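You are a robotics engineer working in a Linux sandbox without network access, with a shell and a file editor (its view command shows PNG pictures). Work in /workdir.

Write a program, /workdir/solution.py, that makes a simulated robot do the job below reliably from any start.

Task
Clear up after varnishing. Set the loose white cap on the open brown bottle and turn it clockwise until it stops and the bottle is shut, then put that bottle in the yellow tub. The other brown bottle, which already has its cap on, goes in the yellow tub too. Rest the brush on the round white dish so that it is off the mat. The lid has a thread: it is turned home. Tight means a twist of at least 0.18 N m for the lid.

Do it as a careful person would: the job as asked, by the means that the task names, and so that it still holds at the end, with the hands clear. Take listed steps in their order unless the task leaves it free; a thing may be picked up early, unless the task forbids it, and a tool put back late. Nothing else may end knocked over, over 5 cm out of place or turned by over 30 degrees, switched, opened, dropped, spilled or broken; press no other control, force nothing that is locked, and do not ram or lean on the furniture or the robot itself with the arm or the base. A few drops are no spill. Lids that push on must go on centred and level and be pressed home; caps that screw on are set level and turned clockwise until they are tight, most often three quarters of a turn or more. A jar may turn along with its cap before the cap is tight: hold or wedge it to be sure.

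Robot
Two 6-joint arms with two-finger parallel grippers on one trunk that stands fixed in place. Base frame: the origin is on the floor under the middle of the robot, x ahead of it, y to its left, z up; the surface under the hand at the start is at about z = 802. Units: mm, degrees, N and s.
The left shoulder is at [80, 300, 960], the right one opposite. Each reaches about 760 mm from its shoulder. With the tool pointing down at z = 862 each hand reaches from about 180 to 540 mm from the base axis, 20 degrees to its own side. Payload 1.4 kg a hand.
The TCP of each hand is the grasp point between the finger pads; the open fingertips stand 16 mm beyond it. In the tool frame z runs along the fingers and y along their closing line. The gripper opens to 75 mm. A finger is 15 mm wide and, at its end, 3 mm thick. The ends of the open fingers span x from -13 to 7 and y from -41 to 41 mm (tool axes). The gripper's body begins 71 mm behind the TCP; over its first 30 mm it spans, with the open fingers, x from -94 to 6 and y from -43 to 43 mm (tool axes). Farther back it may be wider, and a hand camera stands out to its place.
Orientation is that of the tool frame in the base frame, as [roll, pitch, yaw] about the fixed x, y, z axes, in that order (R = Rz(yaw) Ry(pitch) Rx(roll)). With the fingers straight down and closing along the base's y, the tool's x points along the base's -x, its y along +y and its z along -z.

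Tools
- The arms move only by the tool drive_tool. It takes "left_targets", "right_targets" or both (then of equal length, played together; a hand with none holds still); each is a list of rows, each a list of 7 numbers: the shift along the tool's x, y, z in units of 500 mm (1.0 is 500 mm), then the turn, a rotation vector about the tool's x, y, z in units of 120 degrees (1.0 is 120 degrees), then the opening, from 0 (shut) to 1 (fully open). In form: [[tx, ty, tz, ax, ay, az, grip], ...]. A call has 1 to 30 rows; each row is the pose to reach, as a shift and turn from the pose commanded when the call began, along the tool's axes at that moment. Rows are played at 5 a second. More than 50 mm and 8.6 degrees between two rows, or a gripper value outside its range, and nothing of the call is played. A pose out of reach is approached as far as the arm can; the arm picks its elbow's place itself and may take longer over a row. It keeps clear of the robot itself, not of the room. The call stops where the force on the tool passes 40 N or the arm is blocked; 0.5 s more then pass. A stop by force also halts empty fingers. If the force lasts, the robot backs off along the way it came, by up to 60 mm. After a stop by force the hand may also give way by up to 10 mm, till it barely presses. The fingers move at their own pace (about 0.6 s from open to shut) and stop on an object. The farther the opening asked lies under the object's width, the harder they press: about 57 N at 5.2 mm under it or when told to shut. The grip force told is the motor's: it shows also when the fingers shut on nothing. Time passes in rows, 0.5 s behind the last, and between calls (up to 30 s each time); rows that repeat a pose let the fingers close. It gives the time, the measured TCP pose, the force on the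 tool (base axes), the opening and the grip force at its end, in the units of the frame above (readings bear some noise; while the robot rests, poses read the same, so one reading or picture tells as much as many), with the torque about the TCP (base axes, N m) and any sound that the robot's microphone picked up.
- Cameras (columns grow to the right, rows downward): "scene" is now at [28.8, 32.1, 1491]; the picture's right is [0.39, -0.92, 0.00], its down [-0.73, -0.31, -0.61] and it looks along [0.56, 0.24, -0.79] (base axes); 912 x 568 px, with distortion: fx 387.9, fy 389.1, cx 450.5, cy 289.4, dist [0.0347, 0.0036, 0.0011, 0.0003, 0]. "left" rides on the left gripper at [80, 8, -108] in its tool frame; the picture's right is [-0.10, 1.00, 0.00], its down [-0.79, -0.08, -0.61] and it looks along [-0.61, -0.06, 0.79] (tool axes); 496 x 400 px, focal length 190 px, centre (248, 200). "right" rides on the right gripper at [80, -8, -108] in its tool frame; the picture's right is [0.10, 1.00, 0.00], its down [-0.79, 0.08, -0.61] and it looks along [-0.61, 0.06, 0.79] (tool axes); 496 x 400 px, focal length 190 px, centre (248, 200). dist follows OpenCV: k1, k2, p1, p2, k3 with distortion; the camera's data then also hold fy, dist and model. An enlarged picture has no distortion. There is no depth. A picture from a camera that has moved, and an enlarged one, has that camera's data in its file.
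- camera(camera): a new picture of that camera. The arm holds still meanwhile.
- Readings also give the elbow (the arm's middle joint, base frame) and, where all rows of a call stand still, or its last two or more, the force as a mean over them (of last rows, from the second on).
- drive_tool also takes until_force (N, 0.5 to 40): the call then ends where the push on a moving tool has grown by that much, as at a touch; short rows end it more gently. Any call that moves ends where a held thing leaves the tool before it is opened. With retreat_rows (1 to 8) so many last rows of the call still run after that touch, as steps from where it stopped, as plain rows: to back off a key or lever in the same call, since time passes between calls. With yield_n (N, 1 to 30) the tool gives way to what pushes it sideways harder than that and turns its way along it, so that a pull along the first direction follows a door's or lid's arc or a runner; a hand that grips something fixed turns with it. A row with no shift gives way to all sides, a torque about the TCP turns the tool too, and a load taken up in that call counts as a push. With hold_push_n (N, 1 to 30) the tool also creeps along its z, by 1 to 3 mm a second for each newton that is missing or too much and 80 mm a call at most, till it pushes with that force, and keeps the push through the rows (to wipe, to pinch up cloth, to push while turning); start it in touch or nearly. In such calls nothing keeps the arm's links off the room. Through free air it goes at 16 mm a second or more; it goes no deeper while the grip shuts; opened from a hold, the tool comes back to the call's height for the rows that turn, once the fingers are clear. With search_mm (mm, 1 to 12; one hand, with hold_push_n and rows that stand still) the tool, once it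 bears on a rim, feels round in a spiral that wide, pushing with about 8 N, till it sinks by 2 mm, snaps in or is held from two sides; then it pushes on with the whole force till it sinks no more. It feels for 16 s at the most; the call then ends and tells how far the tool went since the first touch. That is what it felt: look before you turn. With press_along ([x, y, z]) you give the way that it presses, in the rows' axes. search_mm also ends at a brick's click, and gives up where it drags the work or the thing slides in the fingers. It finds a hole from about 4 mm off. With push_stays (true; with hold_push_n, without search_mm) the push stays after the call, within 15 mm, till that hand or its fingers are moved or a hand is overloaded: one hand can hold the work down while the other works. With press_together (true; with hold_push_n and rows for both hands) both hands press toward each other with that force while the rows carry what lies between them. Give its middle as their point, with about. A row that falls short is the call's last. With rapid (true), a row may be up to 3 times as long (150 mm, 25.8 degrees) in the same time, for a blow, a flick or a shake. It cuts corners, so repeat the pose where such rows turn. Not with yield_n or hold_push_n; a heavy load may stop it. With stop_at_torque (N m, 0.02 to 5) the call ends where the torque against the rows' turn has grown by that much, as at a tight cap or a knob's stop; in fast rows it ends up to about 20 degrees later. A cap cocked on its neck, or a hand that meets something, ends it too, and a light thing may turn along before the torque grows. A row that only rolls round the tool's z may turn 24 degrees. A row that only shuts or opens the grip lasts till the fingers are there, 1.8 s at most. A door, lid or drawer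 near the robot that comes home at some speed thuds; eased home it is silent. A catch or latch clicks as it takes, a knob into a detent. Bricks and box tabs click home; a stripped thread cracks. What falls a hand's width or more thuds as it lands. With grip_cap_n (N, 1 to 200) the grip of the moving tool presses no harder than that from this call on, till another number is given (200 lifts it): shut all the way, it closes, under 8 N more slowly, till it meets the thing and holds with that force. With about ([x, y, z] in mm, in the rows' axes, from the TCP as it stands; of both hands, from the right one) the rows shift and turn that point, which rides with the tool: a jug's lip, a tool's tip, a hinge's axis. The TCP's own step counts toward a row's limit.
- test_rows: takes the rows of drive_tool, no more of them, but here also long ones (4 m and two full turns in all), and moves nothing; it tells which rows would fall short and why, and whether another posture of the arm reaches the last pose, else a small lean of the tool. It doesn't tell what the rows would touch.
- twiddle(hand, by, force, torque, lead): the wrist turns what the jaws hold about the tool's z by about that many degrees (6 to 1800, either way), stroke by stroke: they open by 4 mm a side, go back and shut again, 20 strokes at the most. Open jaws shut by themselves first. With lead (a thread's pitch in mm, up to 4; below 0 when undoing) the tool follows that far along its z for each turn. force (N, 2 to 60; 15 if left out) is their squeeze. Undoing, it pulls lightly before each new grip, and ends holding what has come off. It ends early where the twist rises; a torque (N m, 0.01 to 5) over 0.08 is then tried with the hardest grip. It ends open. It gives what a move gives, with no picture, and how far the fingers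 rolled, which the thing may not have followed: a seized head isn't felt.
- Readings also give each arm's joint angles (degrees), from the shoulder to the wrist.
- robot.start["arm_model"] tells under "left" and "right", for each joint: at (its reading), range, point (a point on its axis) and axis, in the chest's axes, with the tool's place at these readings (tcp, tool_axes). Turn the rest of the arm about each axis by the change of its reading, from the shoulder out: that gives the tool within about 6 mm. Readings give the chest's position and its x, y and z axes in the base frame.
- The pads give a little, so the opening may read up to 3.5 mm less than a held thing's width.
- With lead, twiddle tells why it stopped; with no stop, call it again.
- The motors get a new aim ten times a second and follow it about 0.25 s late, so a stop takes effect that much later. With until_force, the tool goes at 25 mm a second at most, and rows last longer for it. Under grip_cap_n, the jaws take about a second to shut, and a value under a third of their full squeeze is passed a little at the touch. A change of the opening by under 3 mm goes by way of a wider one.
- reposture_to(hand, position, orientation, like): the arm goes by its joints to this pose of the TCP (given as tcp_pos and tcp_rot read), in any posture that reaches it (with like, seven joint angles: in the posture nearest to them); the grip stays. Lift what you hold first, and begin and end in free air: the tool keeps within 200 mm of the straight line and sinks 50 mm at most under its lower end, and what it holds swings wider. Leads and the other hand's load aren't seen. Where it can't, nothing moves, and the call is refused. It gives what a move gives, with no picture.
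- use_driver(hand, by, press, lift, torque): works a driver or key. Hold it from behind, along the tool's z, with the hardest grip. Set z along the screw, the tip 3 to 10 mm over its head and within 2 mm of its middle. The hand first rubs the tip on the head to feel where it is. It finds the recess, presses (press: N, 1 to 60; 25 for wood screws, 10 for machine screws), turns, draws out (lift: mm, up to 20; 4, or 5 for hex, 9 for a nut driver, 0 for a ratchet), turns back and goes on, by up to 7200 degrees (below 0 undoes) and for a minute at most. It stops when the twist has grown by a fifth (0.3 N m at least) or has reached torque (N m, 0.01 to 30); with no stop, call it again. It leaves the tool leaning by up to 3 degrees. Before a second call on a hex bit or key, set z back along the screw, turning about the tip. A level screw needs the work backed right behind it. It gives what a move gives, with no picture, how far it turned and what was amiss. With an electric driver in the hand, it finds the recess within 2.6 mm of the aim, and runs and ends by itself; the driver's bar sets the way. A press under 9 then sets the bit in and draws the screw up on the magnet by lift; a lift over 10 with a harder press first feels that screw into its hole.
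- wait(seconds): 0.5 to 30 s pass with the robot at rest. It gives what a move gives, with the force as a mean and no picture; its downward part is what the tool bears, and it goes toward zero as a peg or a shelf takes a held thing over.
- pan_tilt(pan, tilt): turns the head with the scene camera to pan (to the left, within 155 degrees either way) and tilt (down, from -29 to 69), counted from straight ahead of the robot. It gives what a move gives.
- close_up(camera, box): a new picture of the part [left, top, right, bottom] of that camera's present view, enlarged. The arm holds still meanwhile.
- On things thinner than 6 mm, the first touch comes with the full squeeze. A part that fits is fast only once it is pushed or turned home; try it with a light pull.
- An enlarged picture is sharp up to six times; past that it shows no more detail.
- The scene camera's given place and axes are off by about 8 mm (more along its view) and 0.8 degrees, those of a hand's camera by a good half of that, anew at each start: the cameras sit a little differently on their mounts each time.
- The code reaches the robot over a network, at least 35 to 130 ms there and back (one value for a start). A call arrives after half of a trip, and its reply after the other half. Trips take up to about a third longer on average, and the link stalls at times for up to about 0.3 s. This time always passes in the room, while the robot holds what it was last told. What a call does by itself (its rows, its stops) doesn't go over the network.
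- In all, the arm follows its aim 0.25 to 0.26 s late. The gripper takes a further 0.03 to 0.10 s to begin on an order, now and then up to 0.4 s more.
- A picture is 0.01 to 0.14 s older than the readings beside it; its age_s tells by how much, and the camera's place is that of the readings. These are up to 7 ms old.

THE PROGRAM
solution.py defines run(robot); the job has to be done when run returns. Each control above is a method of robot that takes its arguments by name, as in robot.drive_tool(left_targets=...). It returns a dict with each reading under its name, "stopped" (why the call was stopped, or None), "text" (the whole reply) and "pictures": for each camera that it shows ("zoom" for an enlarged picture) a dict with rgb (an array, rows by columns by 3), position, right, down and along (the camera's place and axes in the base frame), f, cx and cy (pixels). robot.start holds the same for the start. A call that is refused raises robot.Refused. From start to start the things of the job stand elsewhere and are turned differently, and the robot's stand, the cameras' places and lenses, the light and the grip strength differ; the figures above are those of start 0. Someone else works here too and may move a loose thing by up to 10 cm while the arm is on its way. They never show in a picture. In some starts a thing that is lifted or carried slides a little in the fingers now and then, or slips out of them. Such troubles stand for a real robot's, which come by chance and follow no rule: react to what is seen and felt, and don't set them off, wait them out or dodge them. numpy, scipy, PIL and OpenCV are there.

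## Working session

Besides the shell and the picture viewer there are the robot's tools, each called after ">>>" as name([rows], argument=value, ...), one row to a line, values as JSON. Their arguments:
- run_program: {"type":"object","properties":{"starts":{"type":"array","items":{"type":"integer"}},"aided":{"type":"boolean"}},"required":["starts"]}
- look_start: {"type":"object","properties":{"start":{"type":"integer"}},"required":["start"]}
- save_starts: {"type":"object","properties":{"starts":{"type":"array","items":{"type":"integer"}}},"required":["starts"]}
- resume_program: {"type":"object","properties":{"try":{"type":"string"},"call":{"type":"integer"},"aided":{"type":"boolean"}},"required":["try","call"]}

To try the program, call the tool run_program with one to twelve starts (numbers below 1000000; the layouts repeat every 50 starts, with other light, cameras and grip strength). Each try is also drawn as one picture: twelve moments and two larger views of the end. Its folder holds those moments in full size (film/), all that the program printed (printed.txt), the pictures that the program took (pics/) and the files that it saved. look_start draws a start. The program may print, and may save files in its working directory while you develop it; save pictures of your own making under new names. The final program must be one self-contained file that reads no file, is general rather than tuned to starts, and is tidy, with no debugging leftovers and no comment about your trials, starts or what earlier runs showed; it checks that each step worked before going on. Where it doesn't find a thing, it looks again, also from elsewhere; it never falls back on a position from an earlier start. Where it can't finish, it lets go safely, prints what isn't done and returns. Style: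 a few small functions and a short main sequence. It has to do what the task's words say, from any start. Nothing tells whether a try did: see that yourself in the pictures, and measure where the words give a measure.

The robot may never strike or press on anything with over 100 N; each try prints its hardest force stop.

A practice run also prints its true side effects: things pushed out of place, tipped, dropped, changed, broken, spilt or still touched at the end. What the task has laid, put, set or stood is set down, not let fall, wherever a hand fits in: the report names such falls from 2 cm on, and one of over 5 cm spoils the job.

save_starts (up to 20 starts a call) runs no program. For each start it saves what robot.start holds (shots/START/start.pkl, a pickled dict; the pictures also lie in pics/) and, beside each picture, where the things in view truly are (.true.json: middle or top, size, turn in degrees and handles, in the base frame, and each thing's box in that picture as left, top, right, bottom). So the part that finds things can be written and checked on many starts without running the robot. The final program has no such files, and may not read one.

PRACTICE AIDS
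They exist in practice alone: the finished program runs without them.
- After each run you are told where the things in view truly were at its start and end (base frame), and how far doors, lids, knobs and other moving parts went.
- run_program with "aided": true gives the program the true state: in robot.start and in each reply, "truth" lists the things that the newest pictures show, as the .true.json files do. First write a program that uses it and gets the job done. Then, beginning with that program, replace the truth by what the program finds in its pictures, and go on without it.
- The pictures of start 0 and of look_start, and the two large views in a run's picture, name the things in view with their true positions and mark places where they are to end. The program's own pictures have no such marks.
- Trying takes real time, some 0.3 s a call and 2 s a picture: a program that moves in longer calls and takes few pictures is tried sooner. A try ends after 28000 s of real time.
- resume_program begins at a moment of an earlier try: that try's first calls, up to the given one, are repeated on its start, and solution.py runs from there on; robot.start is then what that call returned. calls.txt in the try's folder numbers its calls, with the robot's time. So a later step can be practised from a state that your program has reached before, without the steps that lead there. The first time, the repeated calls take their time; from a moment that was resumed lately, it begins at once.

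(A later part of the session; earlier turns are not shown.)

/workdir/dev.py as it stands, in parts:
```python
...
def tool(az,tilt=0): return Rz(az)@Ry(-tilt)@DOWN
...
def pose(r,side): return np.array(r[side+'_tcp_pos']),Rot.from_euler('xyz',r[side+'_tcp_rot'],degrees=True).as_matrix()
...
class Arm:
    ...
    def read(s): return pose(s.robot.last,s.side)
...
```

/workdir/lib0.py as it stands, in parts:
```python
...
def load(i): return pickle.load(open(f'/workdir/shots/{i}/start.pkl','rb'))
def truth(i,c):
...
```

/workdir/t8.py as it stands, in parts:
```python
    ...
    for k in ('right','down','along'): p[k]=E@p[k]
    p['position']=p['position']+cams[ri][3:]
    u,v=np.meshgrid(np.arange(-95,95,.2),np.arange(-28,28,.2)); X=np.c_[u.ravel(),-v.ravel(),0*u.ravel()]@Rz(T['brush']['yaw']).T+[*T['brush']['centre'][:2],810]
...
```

View /workdir/v/m.png

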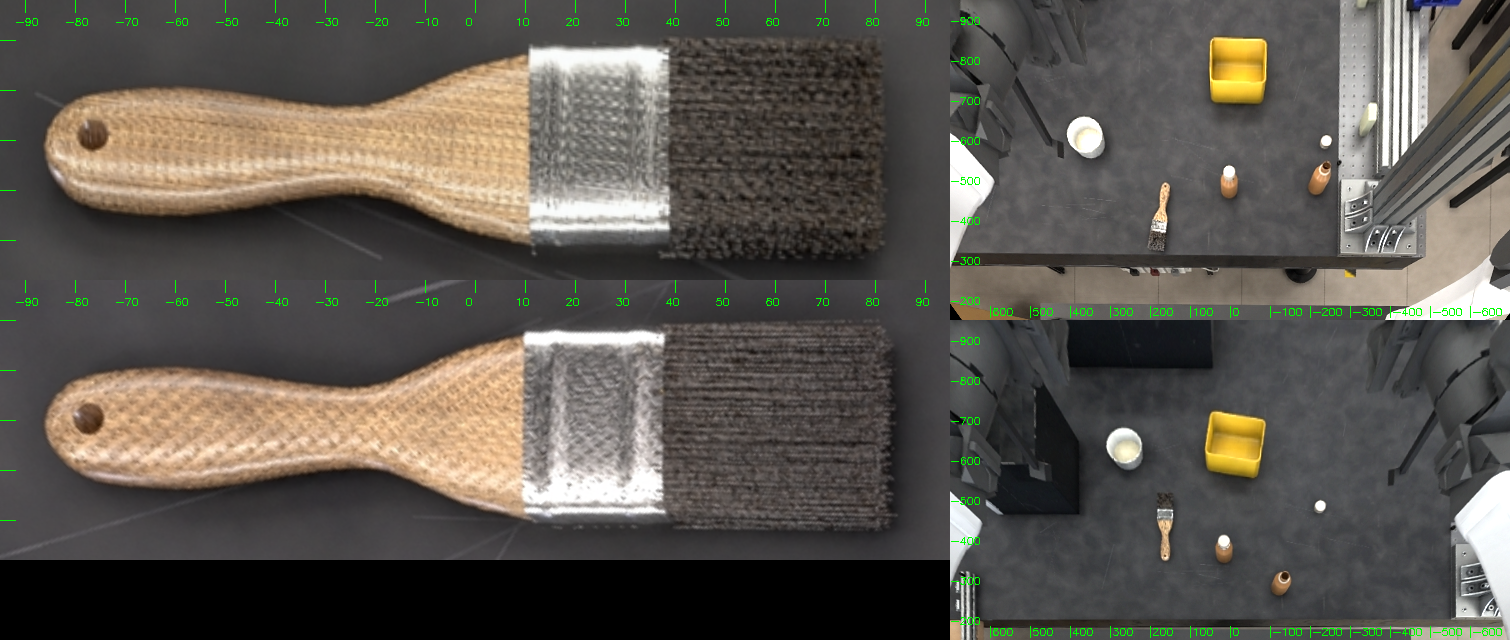

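```bash
cd /workdir
mkdir -p src; cat > src/a_geometry.py <<'E'
"""Clear up after varnishing: cap the open bottle, put both bottles in the tub, rest the brush on the dish.

Lengths are in mm and angles in degrees. A frame is a 4 x 4 matrix in the base frame. A hand's pose is
[x, y, z, heading, tilt]: its closing line is level, and its fingers lean by tilt toward the heading.
"""
import itertools

import cv2
import numpy as np
from numpy.linalg import inv, norm
from scipy.optimize import least_squares
from scipy.spatial.transform import Rotation

TABLE = 801.0


class Trouble(Exception):
    """A step did not work."""


# ---------------------------------------------------------------- frames

def shift(x, y=0.0, z=0.0):
    frame = np.eye(4)
    frame[:3, 3] = x, y, z
    return frame


def turn(axis, angle):
    c, s = np.cos(np.radians(angle)), np.sin(np.radians(angle))
    i, j = {'x': (1, 2), 'y': (2, 0), 'z': (0, 1)}[axis]
    frame = np.eye(4)
    frame[i, i], frame[i, j], frame[j, i], frame[j, j] = c, -s, s, c
    return frame


def nudge(change):
    """The frame of a shift (first three numbers) and a rotation vector (last three)."""
    frame = shift(*change[:3])
    frame[:3, :3] = cv2.Rodrigues(np.radians(change[3:]))[0]
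    return frame


def apply(frame, points):
    return np.asarray(points) @ frame[:3, :3].T + frame[:3, 3]


def bearing(vector):
    return np.degrees(np.arctan2(vector[1], vector[0]))


def wrap(angle):
    return (angle + 180) % 360 - 180


def tool_frame(pose):
    return shift(*pose[:3]) @ turn('z', pose[3]) @ turn('y', 180 - pose[4])


def tool_pose(frame):
    heading = wrap(bearing(frame[:, 1]) - 90)
    fingers = (turn('z', -heading) @ frame)[:, 2]
    return np.array([*frame[:3, 3], heading, bearing([-fingers[2], fingers[0]])])


# ---------------------------------------------------------------- the arm's geometry

SHOULDER, UPPER_ARM, FOREARM, WRIST, HAND = 20.0, 264.0, 252.2, 73.9, (44.0, 0.0, 166.4)
JOINT_LOW = np.array([-145, -85, 3, -72, -86, -116])
JOINT_HIGH = np.array([145, 115, 159, 100, 86, 116])
JOINT_AXES = 'zyyyxz'
LINKS = [shift(SHOULDER), shift(0, 0, UPPER_ARM), shift(0, 0, FOREARM), shift(0, 0, WRIST), np.eye(4), shift(*HAND)]


def chain(base, joints):
    """The frames of the six joints and of the tool."""
    frames = [base]
    for axis, angle, link in zip(JOINT_AXES, joints, LINKS):
        frames.append(frames[-1] @ turn(axis, angle) @ link)
    return frames


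def solve_joints(base, tool):
    """Joint angles for a tool frame; out of reach, the elbow comes out straight."""
    wrist = apply(tool, np.negative(HAND)) - base[:3, 3]
    swing = bearing(wrist)
    axes = turn('z', -swing) @ tool
    pitch = np.arctan2(axes[0, 2], axes[2, 2]) % (2 * np.pi)
    out = np.hypot(*wrist[:2]) - SHOULDER - WRIST * np.sin(pitch)
    up = wrist[2] - WRIST * np.cos(pitch)
    elbow = np.arccos(np.clip((out ** 2 + up ** 2 - UPPER_ARM ** 2 - FOREARM ** 2) / (2 * UPPER_ARM * FOREARM), -1, 1))
    lift = np.arctan2(out, up) - np.arctan2(FOREARM * np.sin(elbow), UPPER_ARM + FOREARM * np.cos(elbow))
    rest = [lift, elbow, pitch - lift - elbow, -np.arcsin(axes[1, 2]), np.arctan2(axes[1, 0], axes[1, 1])]
    return np.array([swing, *np.degrees(rest)])


E
cat > src/b_vision.py <<'E'
# ---------------------------------------------------------------- the things, as convex coloured parts

def lathe(*rings, core=(0.0, 0.0)):
    """Points of a solid given by (height, radius) rings, drawn round a rectangle of half-sizes core."""
    angles = (np.arange(48) + 0.5) * np.pi / 24
    circle = np.c_[np.cos(angles), np.sin(angles)]
    return np.vstack([np.c_[circle * radius + np.sign(circle) * core, np.full(48, height)] for height, radius in rings])


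def slab(*stations):
    """Points of a flat piece given by (x, half-width) stations."""
    return np.array([(x, side * half, z) for x, half in stations for side in (-1, 1) for z in (4.0, 9.0)])


def bottle_body(shoulder):
    return lathe((0, 18), (2, 19.9), (shoulder, 19.9), (shoulder + 3, 19.4), (shoulder + 6, 18.3), (shoulder + 15, 11.5))


def cap_body(foot):
    return lathe((foot, 12.9), (foot + 10, 12.9), (foot + 11, 12))


SHAPES = {
    'open bottle': [('brown', bottle_body(48)), ('white', lathe((64, 13.2), (65.3, 13.2))),
                    ('brown', lathe((65.3, 10.3), (76, 10.3)))],
    'capped bottle': [('brown', bottle_body(48)), ('white', cap_body(68))],
    'other bottle': [('brown', bottle_body(41)), ('white', cap_body(61))],
    'cap': [('white', cap_body(0))],
    'tub': [('yellow', lathe((0, 5), (4.5, 12.1), (55, 12.8), core=(52, 37)))],
    'dish': [('white', lathe((0, 33), (28, 42), (29, 41)))],
    'brush': [('brown', slab((-85, 2), (-81, 7), (-72, 10), (-62, 11), (-50, 10), (-22, 7))),
              ('brown', slab((-22, 7), (-2, 14.5), (10, 17)))],
}
HEADINGS = {'tub': range(0, 180, 15), 'brush': range(0, 360, 12)}
CONTRAST = {'brown': (1, 0, -1), 'yellow': (0, 1, -1), 'white': (0, 0, 0.5)}


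def has_colour(colour, rgb):
    """Which of the values, given in units of the mat's grey, are of that colour."""
    r, g, b = np.moveaxis(rgb, -1, 0)
    if colour == 'white':
        return (b > 1.6) & (r < 1.35 * b)
    if colour == 'yellow':
        return (g > 2.3 * b) & (r < 1.45 * g) & (g - b > 0.3)
    return (r > 1.35 * b) & (r - b > 0.2) & (r > 1.12 * g) & ((g < 2.3 * b) | (r > 1.45 * g))


# ---------------------------------------------------------------- pictures

def camera_frame(picture):
    frame = shift(*picture['position'])
    frame[:3, :3] = np.c_[picture['right'], picture['down'], picture['along']]
    return frame


class View:
    """An undistorted picture in units of the mat's grey, with the camera that took it."""

    def __init__(self, picture, eye):
        self.eye, self.given = eye, camera_frame(picture)
        self.frame = eye.true_frame(self.given)
        self.f = np.array([picture['f'], picture.get('fy', picture['f'])])
        self.centre = np.array([picture['cx'], picture['cy']]) - 0.5
        image = np.asarray(picture['rgb'], np.float32)
        if 'dist' in picture:
            lens = np.array([[self.f[0], 0, self.centre[0]], [0, self.f[1], self.centre[1]], [0, 0, 1]])
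            image = cv2.undistort(image, lens, np.array(picture['dist'], float))
        self.size = np.array(image.shape[1::-1])
        image = cv2.GaussianBlur(image, (0, 0), 0.6)
        self.image = image / self.mat_grey(image)
        self.masks = {colour: has_colour(colour, self.image).astype(np.float32) for colour in CONTRAST}

    def mat_grey(self, image):
        pixels = np.mgrid[0:self.size[0]:4, 0:self.size[1]:4].reshape(2, -1).T
        values = image[pixels[:, 1], pixels[:, 0]] + 0.5
        plain = values.max(1) < 1.4 * values.min(1)
        on_mat = plain & in_work_area(self.on_level(pixels, TABLE))
        values = values[on_mat] if on_mat.sum() > 100 else values
        return np.median(values[values[:, 1] < 2.2 * np.percentile(values[:, 1], 35)], axis=0)

    def project(self, points, frame=None):
        local = apply(inv(self.frame if frame is None else frame), points)
        return local[..., :2] / np.maximum(local[..., 2:], 1.0) * self.f + self.centre

    def on_level(self, pixels, z):
        """Where the rays through these pixels meet the level z."""
        rays = np.insert((pixels - self.centre) / self.f, 2, 1, axis=-1) @ self.frame[:3, :3].T
        return self.frame[:3, 3] + rays * ((z - self.frame[2, 3]) / np.minimum(rays[..., 2:], -1e-3))

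    def sample(self, pixels):
        return cv2.remap(self.image, pixels.astype(np.float32), None, cv2.INTER_LINEAR, borderMode=cv2.BORDER_REPLICATE)

    def holds(self, pixels, margin=0):
        return np.all((pixels >= margin) & (pixels < self.size - margin), axis=-1)

    def scale(self, point):
        """Pixels per mm at that point."""
        return self.f[0] / max(apply(inv(self.frame), point)[2], 30.0)


def in_work_area(points):
    return (points[..., 0] > 190) & (points[..., 0] < 900) & (np.abs(points[..., 1]) < 570)


def middle(name, frame):
    points = np.vstack([part for _, part in SHAPES[name]])
    return apply(frame, (points.min(0) + points.max(0)) / 2)


def outlines(view, name, frame):
    """For each part its colour, and the corners of its outline in the thing's frame and in the picture."""
    found = []
    for colour, points in SHAPES[name]:
        pixels = view.project(apply(frame, points))
        hull = cv2.convexHull(pixels.astype(np.float32), returnPoints=False).ravel()
        found.append((colour, points[hull], pixels[hull]))
    return found


def match(view, name, frame, reach=0):
    """How well the thing fits the picture (1 at best), and its frame after the best slide of up to reach pixels."""
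    parts = outlines(view, name, frame)
    centre = middle(name, frame)
    band = max(2, int(5 * view.scale(centre)))
    corners = np.vstack([pixels for _, _, pixels in parts])
    low = np.floor(corners.min(0)).astype(int) - band
    size = np.ceil(corners.max(0)).astype(int) + band - low
    if np.any(size > 2 * view.size):
        return -1.0, frame
    colours = sorted({colour for colour, _, _ in parts})
    drawn = np.zeros(size[::-1], np.uint8)
    for colour, _, pixels in parts:
        cv2.fillConvexPoly(drawn, np.round((pixels - low) * 16).astype(np.int32), colours.index(colour) + 1, shift=4)
    around = (cv2.dilate(drawn, np.ones((2 * band - 1,) * 2, np.uint8)) > 0) & (drawn == 0)
    window = shift(*(reach - low))[:2, [0, 1, 3]]
    scores = 0
    for index, colour in enumerate(colours, 1):
        mask = cv2.warpAffine(view.masks[colour], window, tuple(size + 2 * reach), flags=cv2.INTER_NEAREST)
        wanted = np.where(drawn == index, 1.0, np.where(around | (drawn > 0), -0.6, 0.0)).astype(np.float32)
        scores = scores + cv2.matchTemplate(mask, wanted, cv2.TM_CCORR)
    _, best, _, place = cv2.minMaxLoc(scores)
    if reach:
        frame = shift(*view.on_level(view.project(centre) + place - reach, centre[2]) - centre) @ frame
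    return best / np.count_nonzero(drawn), frame


def find_edges(view, name, frame, reach):
    """Points of the thing's outline, their normals, and the picture's edges within reach mm of them."""
    parts = outlines(view, name, frame)
    reach = max(2.5, reach * view.scale(middle(name, frame)))
    steps = np.arange(-reach - 2, reach + 2.1, 0.5)
    found = []
    for index, (colour, points, pixels) in enumerate(parts):
        sides = np.roll(pixels, -1, 0) - pixels
        ends = np.cumsum(norm(sides, axis=1))
        along = (np.arange(48) + 0.5) / 48 * ends[-1]
        k = np.searchsorted(ends, along)
        part = 1 - ((ends[k] - along) / norm(sides[k], axis=1))[:, None]
        points = points[k] + part * (np.roll(points, -1, 0)[k] - points[k])
        pixels = view.project(apply(frame, points))
        normals = sides[k][:, ::-1] * (1, -1) / norm(sides[k], axis=1)[:, None]
        line = view.sample(pixels[:, None] + steps[:, None] * normals[:, None])
        level = line @ CONTRAST[colour]
        drop = (level[:, 2:-6] + level[:, 3:-5] - level[:, 5:-3] - level[:, 6:-2]) / 2
        inside = has_colour(colour, line[:, :-8]) | has_colour(colour, line[:, 1:-7])
        peak = (drop * inside * (1 - 0.4 * (steps[4:-4] / reach) ** 2)).argmax(1).clip(1, drop.shape[1] - 2)
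        before, top, after = (drop[np.arange(48), peak + d] for d in (-1, 0, 1))
        offset = steps[4 + peak] + 0.25 * (before - after) / np.minimum(before - 2 * top + after, -1e-6)
        good = (top > 0.08) & (top >= np.maximum(before, after)) & inside[np.arange(48), peak] & view.holds(pixels, 3)
        for _, _, cover in parts[index + 1:]:
            good &= [cv2.pointPolygonTest(cover.astype(np.float32), tuple(pixel), True) < -1 for pixel in pixels]
        found.append(np.c_[points, normals, pixels + offset[:, None] * normals][good])
    return np.vstack(found)


def edge_gaps(view, edges, frame, camera=None):
    """How far, in pixels, the thing's outline lies outside the edges that were found."""
    return np.sum((view.project(apply(frame, edges[:, :3]), camera) - edges[:, 5:]) * edges[:, 3:5], axis=1)


def refine(view, name, frame, freedom, reaches=(6, 2.5, 1.2)):
    """Fit the thing to the picture's edges; freedom says how far it may shift and turn about the base axes."""
    def moved(change):
        return shift(*centre) @ nudge(change * freedom) @ shift(*-centre) @ frame

    centre, change = middle(name, frame), np.zeros(6)
    for reach in reaches:
        edges = find_edges(view, name, moved(change), reach)
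        if len(edges) >= 8:
            noise = max(0.4, 0.15 * reach * view.scale(centre))
            change = least_squares(lambda c: np.r_[soften(edge_gaps(view, edges, moved(c)) / noise), c],
                                   change, max_nfev=12).x
    return moved(change)


def soften(errors):
    """Errors whose squares grow only slowly, so that stray edges count for little."""
    return np.sign(errors) * np.sqrt(np.log1p(errors ** 2))


def flat_freedom(name):
    return np.array([20, 20, 0, 0, 0, 20 if name in HEADINGS else 0])


def search(view, name):
    """The places on the mat where the picture shows something like the thing, as (score, frame), best first."""
    mask = cv2.morphologyEx(view.masks[SHAPES[name][0][0]], cv2.MORPH_CLOSE, np.ones((3, 3))).astype(np.uint8)
    _, _, stats, centres = cv2.connectedComponentsWithStats(mask)
    found = []
    for (_, _, width, height, area), pixel in zip(stats[1:], centres[1:]):
        poses = [turn('z', heading) for heading in HEADINGS.get(name, [0])]
        point = view.on_level(pixel, TABLE + middle(name, poses[0])[2])
        frames = [shift(*point - middle(name, pose)) @ pose for pose in poses]
        expected = sum(cv2.contourArea(p.astype(np.float32)) for _, _, p in outlines(view, name, frames[0]))
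        if in_work_area(point) and 0.15 * expected < area < 12 * expected:
            _, frame = max((match(view, name, f, int(max(width, height) // 2)) for f in frames), key=lambda m: m[0])
            found.append(match(view, name, refine(view, name, frame, flat_freedom(name))))
    return sorted(found, key=lambda m: -m[0])


E
cat > t9.py <<'E'
exec(open('src/a_geometry.py').read()+open('src/b_vision.py').read())
import pickle, time, lib0
class Eye:
    def true_frame(s,g): return g
NM={'open':'open bottle','shut':'other bottle','cap':'cap','tub':'tub','dish':'dish','brush':'brush'}
t=time.time()
for i in range(40):
    s=lib0.load(i); T=lib0.truth(i,'scene'); v=View(s['pictures']['scene'],Eye()); out=f'{i:2d}'
    for k,n in NM.items():
        f=search(v,n)
        if k not in T or not f: out+=f' | {k} --- {f[0][0] if f else 0:.2f}    '; continue
        d=norm(f[0][1][:2,3]-T[k]['centre'][:2])
        out+=f" | {k} {d:3.0f} {f[0][0]:.2f} {f[1][0] if len(f)>1 else 0:.2f}"
        if n in HEADINGS: out+=f" {wrap((bearing(f[0][1][:,0])-T[k]['yaw'])*(2 if k=='tub' else 1)):.0f}"
    print(out)
print(time.time()-t)
E
python3 t9.py
```

```text
 0 | open   7 0.88 0.48 | shut   6 0.92 0.54 | cap 277 0.89 0.84 | tub   5 0.93 0.00 -1 | dish 458 0.94 0.91 | brush   6 0.81 0.68 1
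 1 | open   3 0.88 0.50 | shut   6 0.90 0.62 | cap 248 0.94 0.87 | tub  16 0.87 0.00 12 | dish 545 0.82 0.80 | brush   9 0.80 0.70 1
 2 | open  24 0.91 0.51 | shut  26 0.93 0.60 | cap 269 0.86 0.84 | tub  32 0.95 0.00 5 | dish 504 0.92 0.91 | brush  27 0.88 0.74 -0
 3 | open  14 0.89 0.56 | shut  12 0.92 0.54 | cap 236 0.89 0.82 | tub  15 0.94 0.00 -0 | dish  13 0.98 0.93 | brush  11 0.79 0.75 -0
 4 | open   5 0.89 0.45 | shut   6 0.94 0.94 | cap 267 0.90 0.84 | tub   7 0.91 0.00 2 | dish 906 0.92 0.90 | brush 191 0.73 0.67 -83
 5 | open  11 0.83 0.47 | shut  10 0.93 0.48 | cap 246 0.92 0.86 | tub  11 0.90 0.00 0 | dish 455 0.92 0.64 | brush  13 0.76 0.61 -0
 6 | open  22 0.89 0.56 | shut  19 0.94 0.63 | cap 226 0.88 0.87 | tub  24 0.93 0.00 -4 | dish 528 0.91 0.86 | brush 309 0.79 0.70 -174
 7 | open  10 0.87 0.53 | shut  11 0.95 0.59 | cap 255 0.89 0.84 | tub   9 0.91 0.00 -3 | dish  12 0.92 0.91 | brush  15 0.90 0.71 -0
 8 | open  23 0.87 0.56 | shut  24 0.96 0.56 | cap 242 0.82 0.79 | tub  24 0.93 0.00 -0 | dish 107 0.91 0.60 | brush  27 0.81 0.72 1
 9 | open  17 0.86 0.58 | shut  19 0.93 0.54 | cap 268 0.87 0.82 | tub  20 0.94 0.00 -1 | dish  29 0.96 0.16 | brush  25 0.80 0.74 1
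10 | open  23 0.89 0.50 | shut  20 0.93 0.54 | cap  27 0.91 0.87 | tub  25 0.98 0.00 -2 | dish  29 0.96 0.15 | brush  21 0.86 0.77 2
11 | open  15 0.89 0.53 | shut  12 0.94 0.58 | cap 260 0.91 0.82 | tub  14 0.91 0.00 -3 | dish 862 0.94 0.80 | brush   7 0.91 0.74 -0
12 | open  17 0.85 0.51 | shut  14 0.92 0.60 | cap 263 0.92 0.82 | tub  22 0.88 0.00 -2 | dish 576 0.88 0.87 | brush  11 0.81 0.71 -1
13 | open   6 0.87 0.47 | shut   6 0.93 0.58 | cap 248 0.91 0.82 | tub   5 0.90 0.00 0 | dish 501 0.92 0.87 | brush 227 0.69 0.65 99
14 | open  10 0.88 0.54 | shut  11 0.94 0.59 | cap 252 0.90 0.83 | tub  10 0.90 0.00 -1 | dish 433 0.94 0.92 | brush  15 0.85 0.77 -0
15 | open   9 0.86 0.51 | shut  11 0.94 0.55 | cap 259 0.95 0.84 | tub  16 0.88 0.00 1 | dish 863 0.88 0.83 | brush  10 0.88 0.70 1
16 | open  21 0.85 0.53 | shut  20 0.94 0.56 | cap 271 0.94 0.83 | tub  26 0.89 0.00 -2 | dish 443 0.92 0.19 | brush  16 0.79 0.68 -1
17 | open  19 0.87 0.48 | shut  15 0.93 0.54 | cap 270 0.93 0.83 | tub  26 0.87 0.00 0 | dish  19 0.86 0.67 | brush  15 0.81 0.70 -2
18 | open  14 0.86 0.50 | shut  15 0.94 0.52 | cap 269 0.91 0.85 | tub  19 0.89 0.00 -0 | dish 909 0.91 0.64 | brush  13 0.82 0.66 0
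19 | open   6 0.90 0.51 | shut   7 0.95 0.60 | cap 251 0.91 0.80 | tub   7 0.95 0.00 1 | dish 560 0.91 0.89 | brush   6 0.84 0.74 1
20 | open  21 0.88 0.54 | shut  18 0.94 0.59 | cap 221 0.85 0.84 | tub  21 0.94 0.00 -0 | dish  18 0.93 0.92 | brush 444 0.81 0.71 -166
21 | open   7 0.85 0.50 | shut   1 0.93 0.52 | cap 255 0.87 0.84 | tub   7 0.95 0.00 -3 | dish 387 0.94 0.59 | brush 448 0.77 0.77 65
22 | open  12 0.84 0.49 | shut  11 0.91 0.50 | cap 263 0.95 0.84 | tub  18 0.88 0.00 1 | dish 466 0.95 0.90 | brush   9 0.83 0.69 1
23 | open  25 0.88 0.54 | shut  24 0.93 0.53 | cap 228 0.88 0.85 | tub  29 0.96 0.00 -1 | dish  25 0.90 0.89 | brush  24 0.70 0.57 -0
24 | open  18 0.89 0.47 | shut  17 0.94 0.57 | cap --- 0.88     | tub  21 0.96 0.00 -1 | dish  18 0.99 0.92 | brush  16 0.86 0.80 -0
25 | open   9 0.87 0.52 | shut   7 0.93 0.59 | cap 257 0.93 0.85 | tub  13 0.90 0.00 -3 | dish 399 0.88 0.42 | brush   7 0.78 0.68 0
26 | open   7 0.87 0.51 | shut   7 0.94 0.57 | cap 239 0.90 0.81 | tub   8 0.92 0.00 -0 | dish  10 0.96 0.89 | brush 273 0.80 0.78 49
27 | open   3 0.85 0.55 | shut   8 0.94 0.53 | cap 519 0.86 0.85 | tub   8 0.96 0.00 -0 | dish  13 0.94 0.92 | brush  10 0.81 0.63 -0
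28 | open  20 0.91 0.47 | shut  16 0.94 0.57 | cap 232 0.89 0.83 | tub  15 0.96 0.00 2 | dish  12 0.97 0.70 | brush  13 0.76 0.73 4
29 | open   9 0.84 0.49 | shut   8 0.94 0.61 | cap 268 0.94 0.86 | tub   8 0.90 0.00 1 | dish 498 0.94 0.71 | brush 339 0.66 0.54 -124
30 | open  13 0.88 0.52 | shut  10 0.94 0.56 | cap 249 0.90 0.83 | tub  13 0.93 0.00 -1 | dish 479 0.93 0.92 | brush   4 0.88 0.71 -1
31 | open   5 0.86 0.58 | shut   3 0.91 0.57 | cap 262 0.91 0.85 | tub   1 0.95 0.00 -3 | dish   7 0.94 0.46 | brush   6 0.83 0.78 -0
32 | open   7 0.84 0.55 | shut   6 0.93 0.93 | cap 260 0.87 0.86 | tub   8 0.93 0.00 -2 | dish 442 0.94 0.90 | brush 161 0.71 0.70 -165
33 | open   9 0.87 0.46 | shut  11 0.95 0.50 | cap 251 0.92 0.85 | tub  19 0.91 0.00 -3 | dish 869 0.91 0.82 | brush  10 0.92 0.56 -0
34 | open  13 0.85 0.50 | shut  13 0.93 0.50 | cap 267 0.91 0.85 | tub  14 0.92 0.00 -1 | dish  16 0.93 0.16 | brush  16 0.91 0.58 1
35 | open  11 0.89 0.51 | shut  11 0.94 0.55 | cap  10 0.88 0.84 | tub  20 0.93 0.00 0 | dish  22 0.91 0.89 | brush  14 0.88 0.75 0
36 | open  13 0.86 0.53 | shut  11 0.93 0.53 | cap 233 0.92 0.85 | tub  12 0.88 0.00 2 | dish 407 0.93 0.92 | brush  15 0.82 0.75 -0
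37 | open  15 0.90 0.50 | shut  11 0.94 0.58 | cap 270 0.92 0.85 | tub  16 0.90 0.00 -3 | dish 431 0.88 0.87 | brush   8 0.74 0.62 -1
38 | open  15 0.81 0.49 | shut  15 0.91 0.58 | cap 261 0.92 0.82 | tub  15 0.92 0.00 -2 | dish  17 0.97 0.88 | brush 382 0.70 0.66 -160
39 | open  12 0.79 0.58 | shut  13 0.94 0.49 | cap 244 0.89 0.81 | tub  11 0.94 0.00 1 | dish  12 0.89 0.59 | brush  12 0.88 0.85 -1
39.54454231262207
```

```bash
cd /workdir && ls && cat src/a_geometry.py && cat src/b_vision.py
```

```text
__pycache__
dev.py
lib0.py
mont.py
pics
runs
shots
solution.py
src
start0
summ.py
summ2.py
t1.py
t2.py
t3.py
t4.py
t5.py
t6.py
t7.py
t8.py
t9.py
v
vis0.py
"""Clear up after varnishing: cap the open bottle, put both bottles in the tub, rest the brush on the dish.

Lengths are in mm and angles in degrees. A frame is a 4 x 4 matrix in the base frame. A hand's pose is
[x, y, z, heading, tilt]: its closing line is level, and its fingers lean by tilt toward the heading.
"""
import itertools

import cv2
import numpy as np
from numpy.linalg import inv, norm
from scipy.optimize import least_squares
from scipy.spatial.transform import Rotation

TABLE = 801.0


class Trouble(Exception):
    """A step did not work."""


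# ---------------------------------------------------------------- frames

def shift(x, y=0.0, z=0.0):
    frame = np.eye(4)
    frame[:3, 3] = x, y, z
    return frame


def turn(axis, angle):
    c, s = np.cos(np.radians(angle)), np.sin(np.radians(angle))
    i, j = {'x': (1, 2), 'y': (2, 0), 'z': (0, 1)}[axis]
    frame = np.eye(4)
    frame[i, i], frame[i, j], frame[j, i], frame[j, j] = c, -s, s, c
    return frame


def nudge(change):
    """The frame of a shift (first three numbers) and a rotation vector (last three)."""
    frame = shift(*change[:3])
    frame[:3, :3] = cv2.Rodrigues(np.radians(change[3:]))[0]
    return frame


def apply(frame, points):
    return np.asarray(points) @ frame[:3, :3].T + frame[:3, 3]


def bearing(vector):
    return np.degrees(np.arctan2(vector[1], vector[0]))


def wrap(angle):
    return (angle + 180) % 360 - 180


def tool_frame(pose):
    return shift(*pose[:3]) @ turn('z', pose[3]) @ turn('y', 180 - pose[4])


def tool_pose(frame):
    heading = wrap(bearing(frame[:, 1]) - 90)
    fingers = (turn('z', -heading) @ frame)[:, 2]
    return np.array([*frame[:3, 3], heading, bearing([-fingers[2], fingers[0]])])


# ---------------------------------------------------------------- the arm's geometry

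SHOULDER, UPPER_ARM, FOREARM, WRIST, HAND = 20.0, 264.0, 252.2, 73.9, (44.0, 0.0, 166.4)
JOINT_LOW = np.array([-145, -85, 3, -72, -86, -116])
JOINT_HIGH = np.array([145, 115, 159, 100, 86, 116])
JOINT_AXES = 'zyyyxz'
LINKS = [shift(SHOULDER), shift(0, 0, UPPER_ARM), shift(0, 0, FOREARM), shift(0, 0, WRIST), np.eye(4), shift(*HAND)]


def chain(base, joints):
    """The frames of the six joints and of the tool."""
    frames = [base]
    for axis, angle, link in zip(JOINT_AXES, joints, LINKS):
        frames.append(frames[-1] @ turn(axis, angle) @ link)
    return frames


def solve_joints(base, tool):
    """Joint angles for a tool frame; out of reach, the elbow comes out straight."""
    wrist = apply(tool, np.negative(HAND)) - base[:3, 3]
    swing = bearing(wrist)
    axes = turn('z', -swing) @ tool
    pitch = np.arctan2(axes[0, 2], axes[2, 2]) % (2 * np.pi)
    out = np.hypot(*wrist[:2]) - SHOULDER - WRIST * np.sin(pitch)
    up = wrist[2] - WRIST * np.cos(pitch)
    elbow = np.arccos(np.clip((out ** 2 + up ** 2 - UPPER_ARM ** 2 - FOREARM ** 2) / (2 * UPPER_ARM * FOREARM), -1, 1))
    lift = np.arctan2(out, up) - np.arctan2(FOREARM * np.sin(elbow), UPPER_ARM + FOREARM * np.cos(elbow))
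    rest = [lift, elbow, pitch - lift - elbow, -np.arcsin(axes[1, 2]), np.arctan2(axes[1, 0], axes[1, 1])]
    return np.array([swing, *np.degrees(rest)])


# ---------------------------------------------------------------- the things, as convex coloured parts

def lathe(*rings, core=(0.0, 0.0)):
    """Points of a solid given by (height, radius) rings, drawn round a rectangle of half-sizes core."""
    angles = (np.arange(48) + 0.5) * np.pi / 24
    circle = np.c_[np.cos(angles), np.sin(angles)]
    return np.vstack([np.c_[circle * radius + np.sign(circle) * core, np.full(48, height)] for height, radius in rings])


def slab(*stations):
    """Points of a flat piece given by (x, half-width) stations."""
    return np.array([(x, side * half, z) for x, half in stations for side in (-1, 1) for z in (4.0, 9.0)])


def bottle_body(shoulder):
    return lathe((0, 18), (2, 19.9), (shoulder, 19.9), (shoulder + 3, 19.4), (shoulder + 6, 18.3), (shoulder + 15, 11.5))


def cap_body(foot):
    return lathe((foot, 12.9), (foot + 10, 12.9), (foot + 11, 12))


SHAPES = {
    'open bottle': [('brown', bottle_body(48)), ('white', lathe((64, 13.2), (65.3, 13.2))),
                    ('brown', lathe((65.3, 10.3), (76, 10.3)))],
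    'capped bottle': [('brown', bottle_body(48)), ('white', cap_body(68))],
    'other bottle': [('brown', bottle_body(41)), ('white', cap_body(61))],
    'cap': [('white', cap_body(0))],
    'tub': [('yellow', lathe((0, 5), (4.5, 12.1), (55, 12.8), core=(52, 37)))],
    'dish': [('white', lathe((0, 33), (28, 42), (29, 41)))],
    'brush': [('brown', slab((-85, 2), (-81, 7), (-72, 10), (-62, 11), (-50, 10), (-22, 7))),
              ('brown', slab((-22, 7), (-2, 14.5), (10, 17)))],
}
HEADINGS = {'tub': range(0, 180, 15), 'brush': range(0, 360, 12)}
CONTRAST = {'brown': (1, 0, -1), 'yellow': (0, 1, -1), 'white': (0, 0, 0.5)}


def has_colour(colour, rgb):
    """Which of the values, given in units of the mat's grey, are of that colour."""
    r, g, b = np.moveaxis(rgb, -1, 0)
    if colour == 'white':
        return (b > 1.6) & (r < 1.35 * b)
    if colour == 'yellow':
        return (g > 2.3 * b) & (r < 1.45 * g) & (g - b > 0.3)
    return (r > 1.35 * b) & (r - b > 0.2) & (r > 1.12 * g) & ((g < 2.3 * b) | (r > 1.45 * g))


# ---------------------------------------------------------------- pictures

def camera_frame(picture):
    frame = shift(*picture['position'])
    frame[:3, :3] = np.c_[picture['right'], picture['down'], picture['along']]
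    return frame


class View:
    """An undistorted picture in units of the mat's grey, with the camera that took it."""

    def __init__(self, picture, eye):
        self.eye, self.given = eye, camera_frame(picture)
        self.frame = eye.true_frame(self.given)
        self.f = np.array([picture['f'], picture.get('fy', picture['f'])])
        self.centre = np.array([picture['cx'], picture['cy']]) - 0.5
        image = np.asarray(picture['rgb'], np.float32)
        if 'dist' in picture:
            lens = np.array([[self.f[0], 0, self.centre[0]], [0, self.f[1], self.centre[1]], [0, 0, 1]])
            image = cv2.undistort(image, lens, np.array(picture['dist'], float))
        self.size = np.array(image.shape[1::-1])
        image = cv2.GaussianBlur(image, (0, 0), 0.6)
        self.image = image / self.mat_grey(image)
        self.masks = {colour: has_colour(colour, self.image).astype(np.float32) for colour in CONTRAST}

    def mat_grey(self, image):
        pixels = np.mgrid[0:self.size[0]:4, 0:self.size[1]:4].reshape(2, -1).T
        values = image[pixels[:, 1], pixels[:, 0]] + 0.5
        plain = values.max(1) < 1.4 * values.min(1)
        on_mat = plain & in_work_area(self.on_level(pixels, TABLE))
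        values = values[on_mat] if on_mat.sum() > 100 else values
        return np.median(values[values[:, 1] < 2.2 * np.percentile(values[:, 1], 35)], axis=0)

    def project(self, points, frame=None):
        local = apply(inv(self.frame if frame is None else frame), points)
        return local[..., :2] / np.maximum(local[..., 2:], 1.0) * self.f + self.centre

    def on_level(self, pixels, z):
        """Where the rays through these pixels meet the level z."""
        rays = np.insert((pixels - self.centre) / self.f, 2, 1, axis=-1) @ self.frame[:3, :3].T
        return self.frame[:3, 3] + rays * ((z - self.frame[2, 3]) / np.minimum(rays[..., 2:], -1e-3))

    def sample(self, pixels):
        return cv2.remap(self.image, pixels.astype(np.float32), None, cv2.INTER_LINEAR, borderMode=cv2.BORDER_REPLICATE)

    def holds(self, pixels, margin=0):
        return np.all((pixels >= margin) & (pixels < self.size - margin), axis=-1)

    def scale(self, point):
        """Pixels per mm at that point."""
        return self.f[0] / max(apply(inv(self.frame), point)[2], 30.0)


def in_work_area(points):
    return (points[..., 0] > 190) & (points[..., 0] < 900) & (np.abs(points[..., 1]) < 570)


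def middle(name, frame):
    points = np.vstack([part for _, part in SHAPES[name]])
    return apply(frame, (points.min(0) + points.max(0)) / 2)


def outlines(view, name, frame):
    """For each part its colour, and the corners of its outline in the thing's frame and in the picture."""
    found = []
    for colour, points in SHAPES[name]:
        pixels = view.project(apply(frame, points))
        hull = cv2.convexHull(pixels.astype(np.float32), returnPoints=False).ravel()
        found.append((colour, points[hull], pixels[hull]))
    return found


def match(view, name, frame, reach=0):
    """How well the thing fits the picture (1 at best), and its frame after the best slide of up to reach pixels."""
    parts = outlines(view, name, frame)
    centre = middle(name, frame)
    band = max(2, int(5 * view.scale(centre)))
    corners = np.vstack([pixels for _, _, pixels in parts])
    low = np.floor(corners.min(0)).astype(int) - band
    size = np.ceil(corners.max(0)).astype(int) + band - low
    if np.any(size > 2 * view.size):
        return -1.0, frame
    colours = sorted({colour for colour, _, _ in parts})
    drawn = np.zeros(size[::-1], np.uint8)
    for colour, _, pixels in parts:
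        cv2.fillConvexPoly(drawn, np.round((pixels - low) * 16).astype(np.int32), colours.index(colour) + 1, shift=4)
    around = (cv2.dilate(drawn, np.ones((2 * band - 1,) * 2, np.uint8)) > 0) & (drawn == 0)
    window = shift(*(reach - low))[:2, [0, 1, 3]]
    scores = 0
    for index, colour in enumerate(colours, 1):
        mask = cv2.warpAffine(view.masks[colour], window, tuple(size + 2 * reach), flags=cv2.INTER_NEAREST)
        wanted = np.where(drawn == index, 1.0, np.where(around | (drawn > 0), -0.6, 0.0)).astype(np.float32)
        scores = scores + cv2.matchTemplate(mask, wanted, cv2.TM_CCORR)
    _, best, _, place = cv2.minMaxLoc(scores)
    if reach:
        frame = shift(*view.on_level(view.project(centre) + place - reach, centre[2]) - centre) @ frame
    return best / np.count_nonzero(drawn), frame


def find_edges(view, name, frame, reach):
    """Points of the thing's outline, their normals, and the picture's edges within reach mm of them."""
    parts = outlines(view, name, frame)
    reach = max(2.5, reach * view.scale(middle(name, frame)))
    steps = np.arange(-reach - 2, reach + 2.1, 0.5)
    found = []
    for index, (colour, points, pixels) in enumerate(parts):
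        sides = np.roll(pixels, -1, 0) - pixels
        ends = np.cumsum(norm(sides, axis=1))
        along = (np.arange(48) + 0.5) / 48 * ends[-1]
        k = np.searchsorted(ends, along)
        part = 1 - ((ends[k] - along) / norm(sides[k], axis=1))[:, None]
        points = points[k] + part * (np.roll(points, -1, 0)[k] - points[k])
        pixels = view.project(apply(frame, points))
        normals = sides[k][:, ::-1] * (1, -1) / norm(sides[k], axis=1)[:, None]
        line = view.sample(pixels[:, None] + steps[:, None] * normals[:, None])
        level = line @ CONTRAST[colour]
        drop = (level[:, 2:-6] + level[:, 3:-5] - level[:, 5:-3] - level[:, 6:-2]) / 2
        inside = has_colour(colour, line[:, :-8]) | has_colour(colour, line[:, 1:-7])
        peak = (drop * inside * (1 - 0.4 * (steps[4:-4] / reach) ** 2)).argmax(1).clip(1, drop.shape[1] - 2)
        before, top, after = (drop[np.arange(48), peak + d] for d in (-1, 0, 1))
        offset = steps[4 + peak] + 0.25 * (before - after) / np.minimum(before - 2 * top + after, -1e-6)
        good = (top > 0.08) & (top >= np.maximum(before, after)) & inside[np.arange(48), peak] & view.holds(pixels, 3)
        for _, _, cover in parts[index + 1:]:
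            good &= [cv2.pointPolygonTest(cover.astype(np.float32), tuple(pixel), True) < -1 for pixel in pixels]
        found.append(np.c_[points, normals, pixels + offset[:, None] * normals][good])
    return np.vstack(found)


def edge_gaps(view, edges, frame, camera=None):
    """How far, in pixels, the thing's outline lies outside the edges that were found."""
    return np.sum((view.project(apply(frame, edges[:, :3]), camera) - edges[:, 5:]) * edges[:, 3:5], axis=1)


def refine(view, name, frame, freedom, reaches=(6, 2.5, 1.2)):
    """Fit the thing to the picture's edges; freedom says how far it may shift and turn about the base axes."""
    def moved(change):
        return shift(*centre) @ nudge(change * freedom) @ shift(*-centre) @ frame

    centre, change = middle(name, frame), np.zeros(6)
    for reach in reaches:
        edges = find_edges(view, name, moved(change), reach)
        if len(edges) >= 8:
            noise = max(0.4, 0.15 * reach * view.scale(centre))
            change = least_squares(lambda c: np.r_[soften(edge_gaps(view, edges, moved(c)) / noise), c],
                                   change, max_nfev=12).x
    return moved(change)


def soften(errors):
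    """Errors whose squares grow only slowly, so that stray edges count for little."""
    return np.sign(errors) * np.sqrt(np.log1p(errors ** 2))


def flat_freedom(name):
    return np.array([20, 20, 0, 0, 0, 20 if name in HEADINGS else 0])


def search(view, name):
    """The places on the mat where the picture shows something like the thing, as (score, frame), best first."""
    mask = cv2.morphologyEx(view.masks[SHAPES[name][0][0]], cv2.MORPH_CLOSE, np.ones((3, 3))).astype(np.uint8)
    _, _, stats, centres = cv2.connectedComponentsWithStats(mask)
    found = []
    for (_, _, width, height, area), pixel in zip(stats[1:], centres[1:]):
        poses = [turn('z', heading) for heading in HEADINGS.get(name, [0])]
        point = view.on_level(pixel, TABLE + middle(name, poses[0])[2])
        frames = [shift(*point - middle(name, pose)) @ pose for pose in poses]
        expected = sum(cv2.contourArea(p.astype(np.float32)) for _, _, p in outlines(view, name, frames[0]))
        if in_work_area(point) and 0.15 * expected < area < 12 * expected:
            _, frame = max((match(view, name, f, int(max(width, height) // 2)) for f in frames), key=lambda m: m[0])
            found.append(match(view, name, refine(view, name, frame, flat_freedom(name))))
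    return sorted(found, key=lambda m: -m[0])
```

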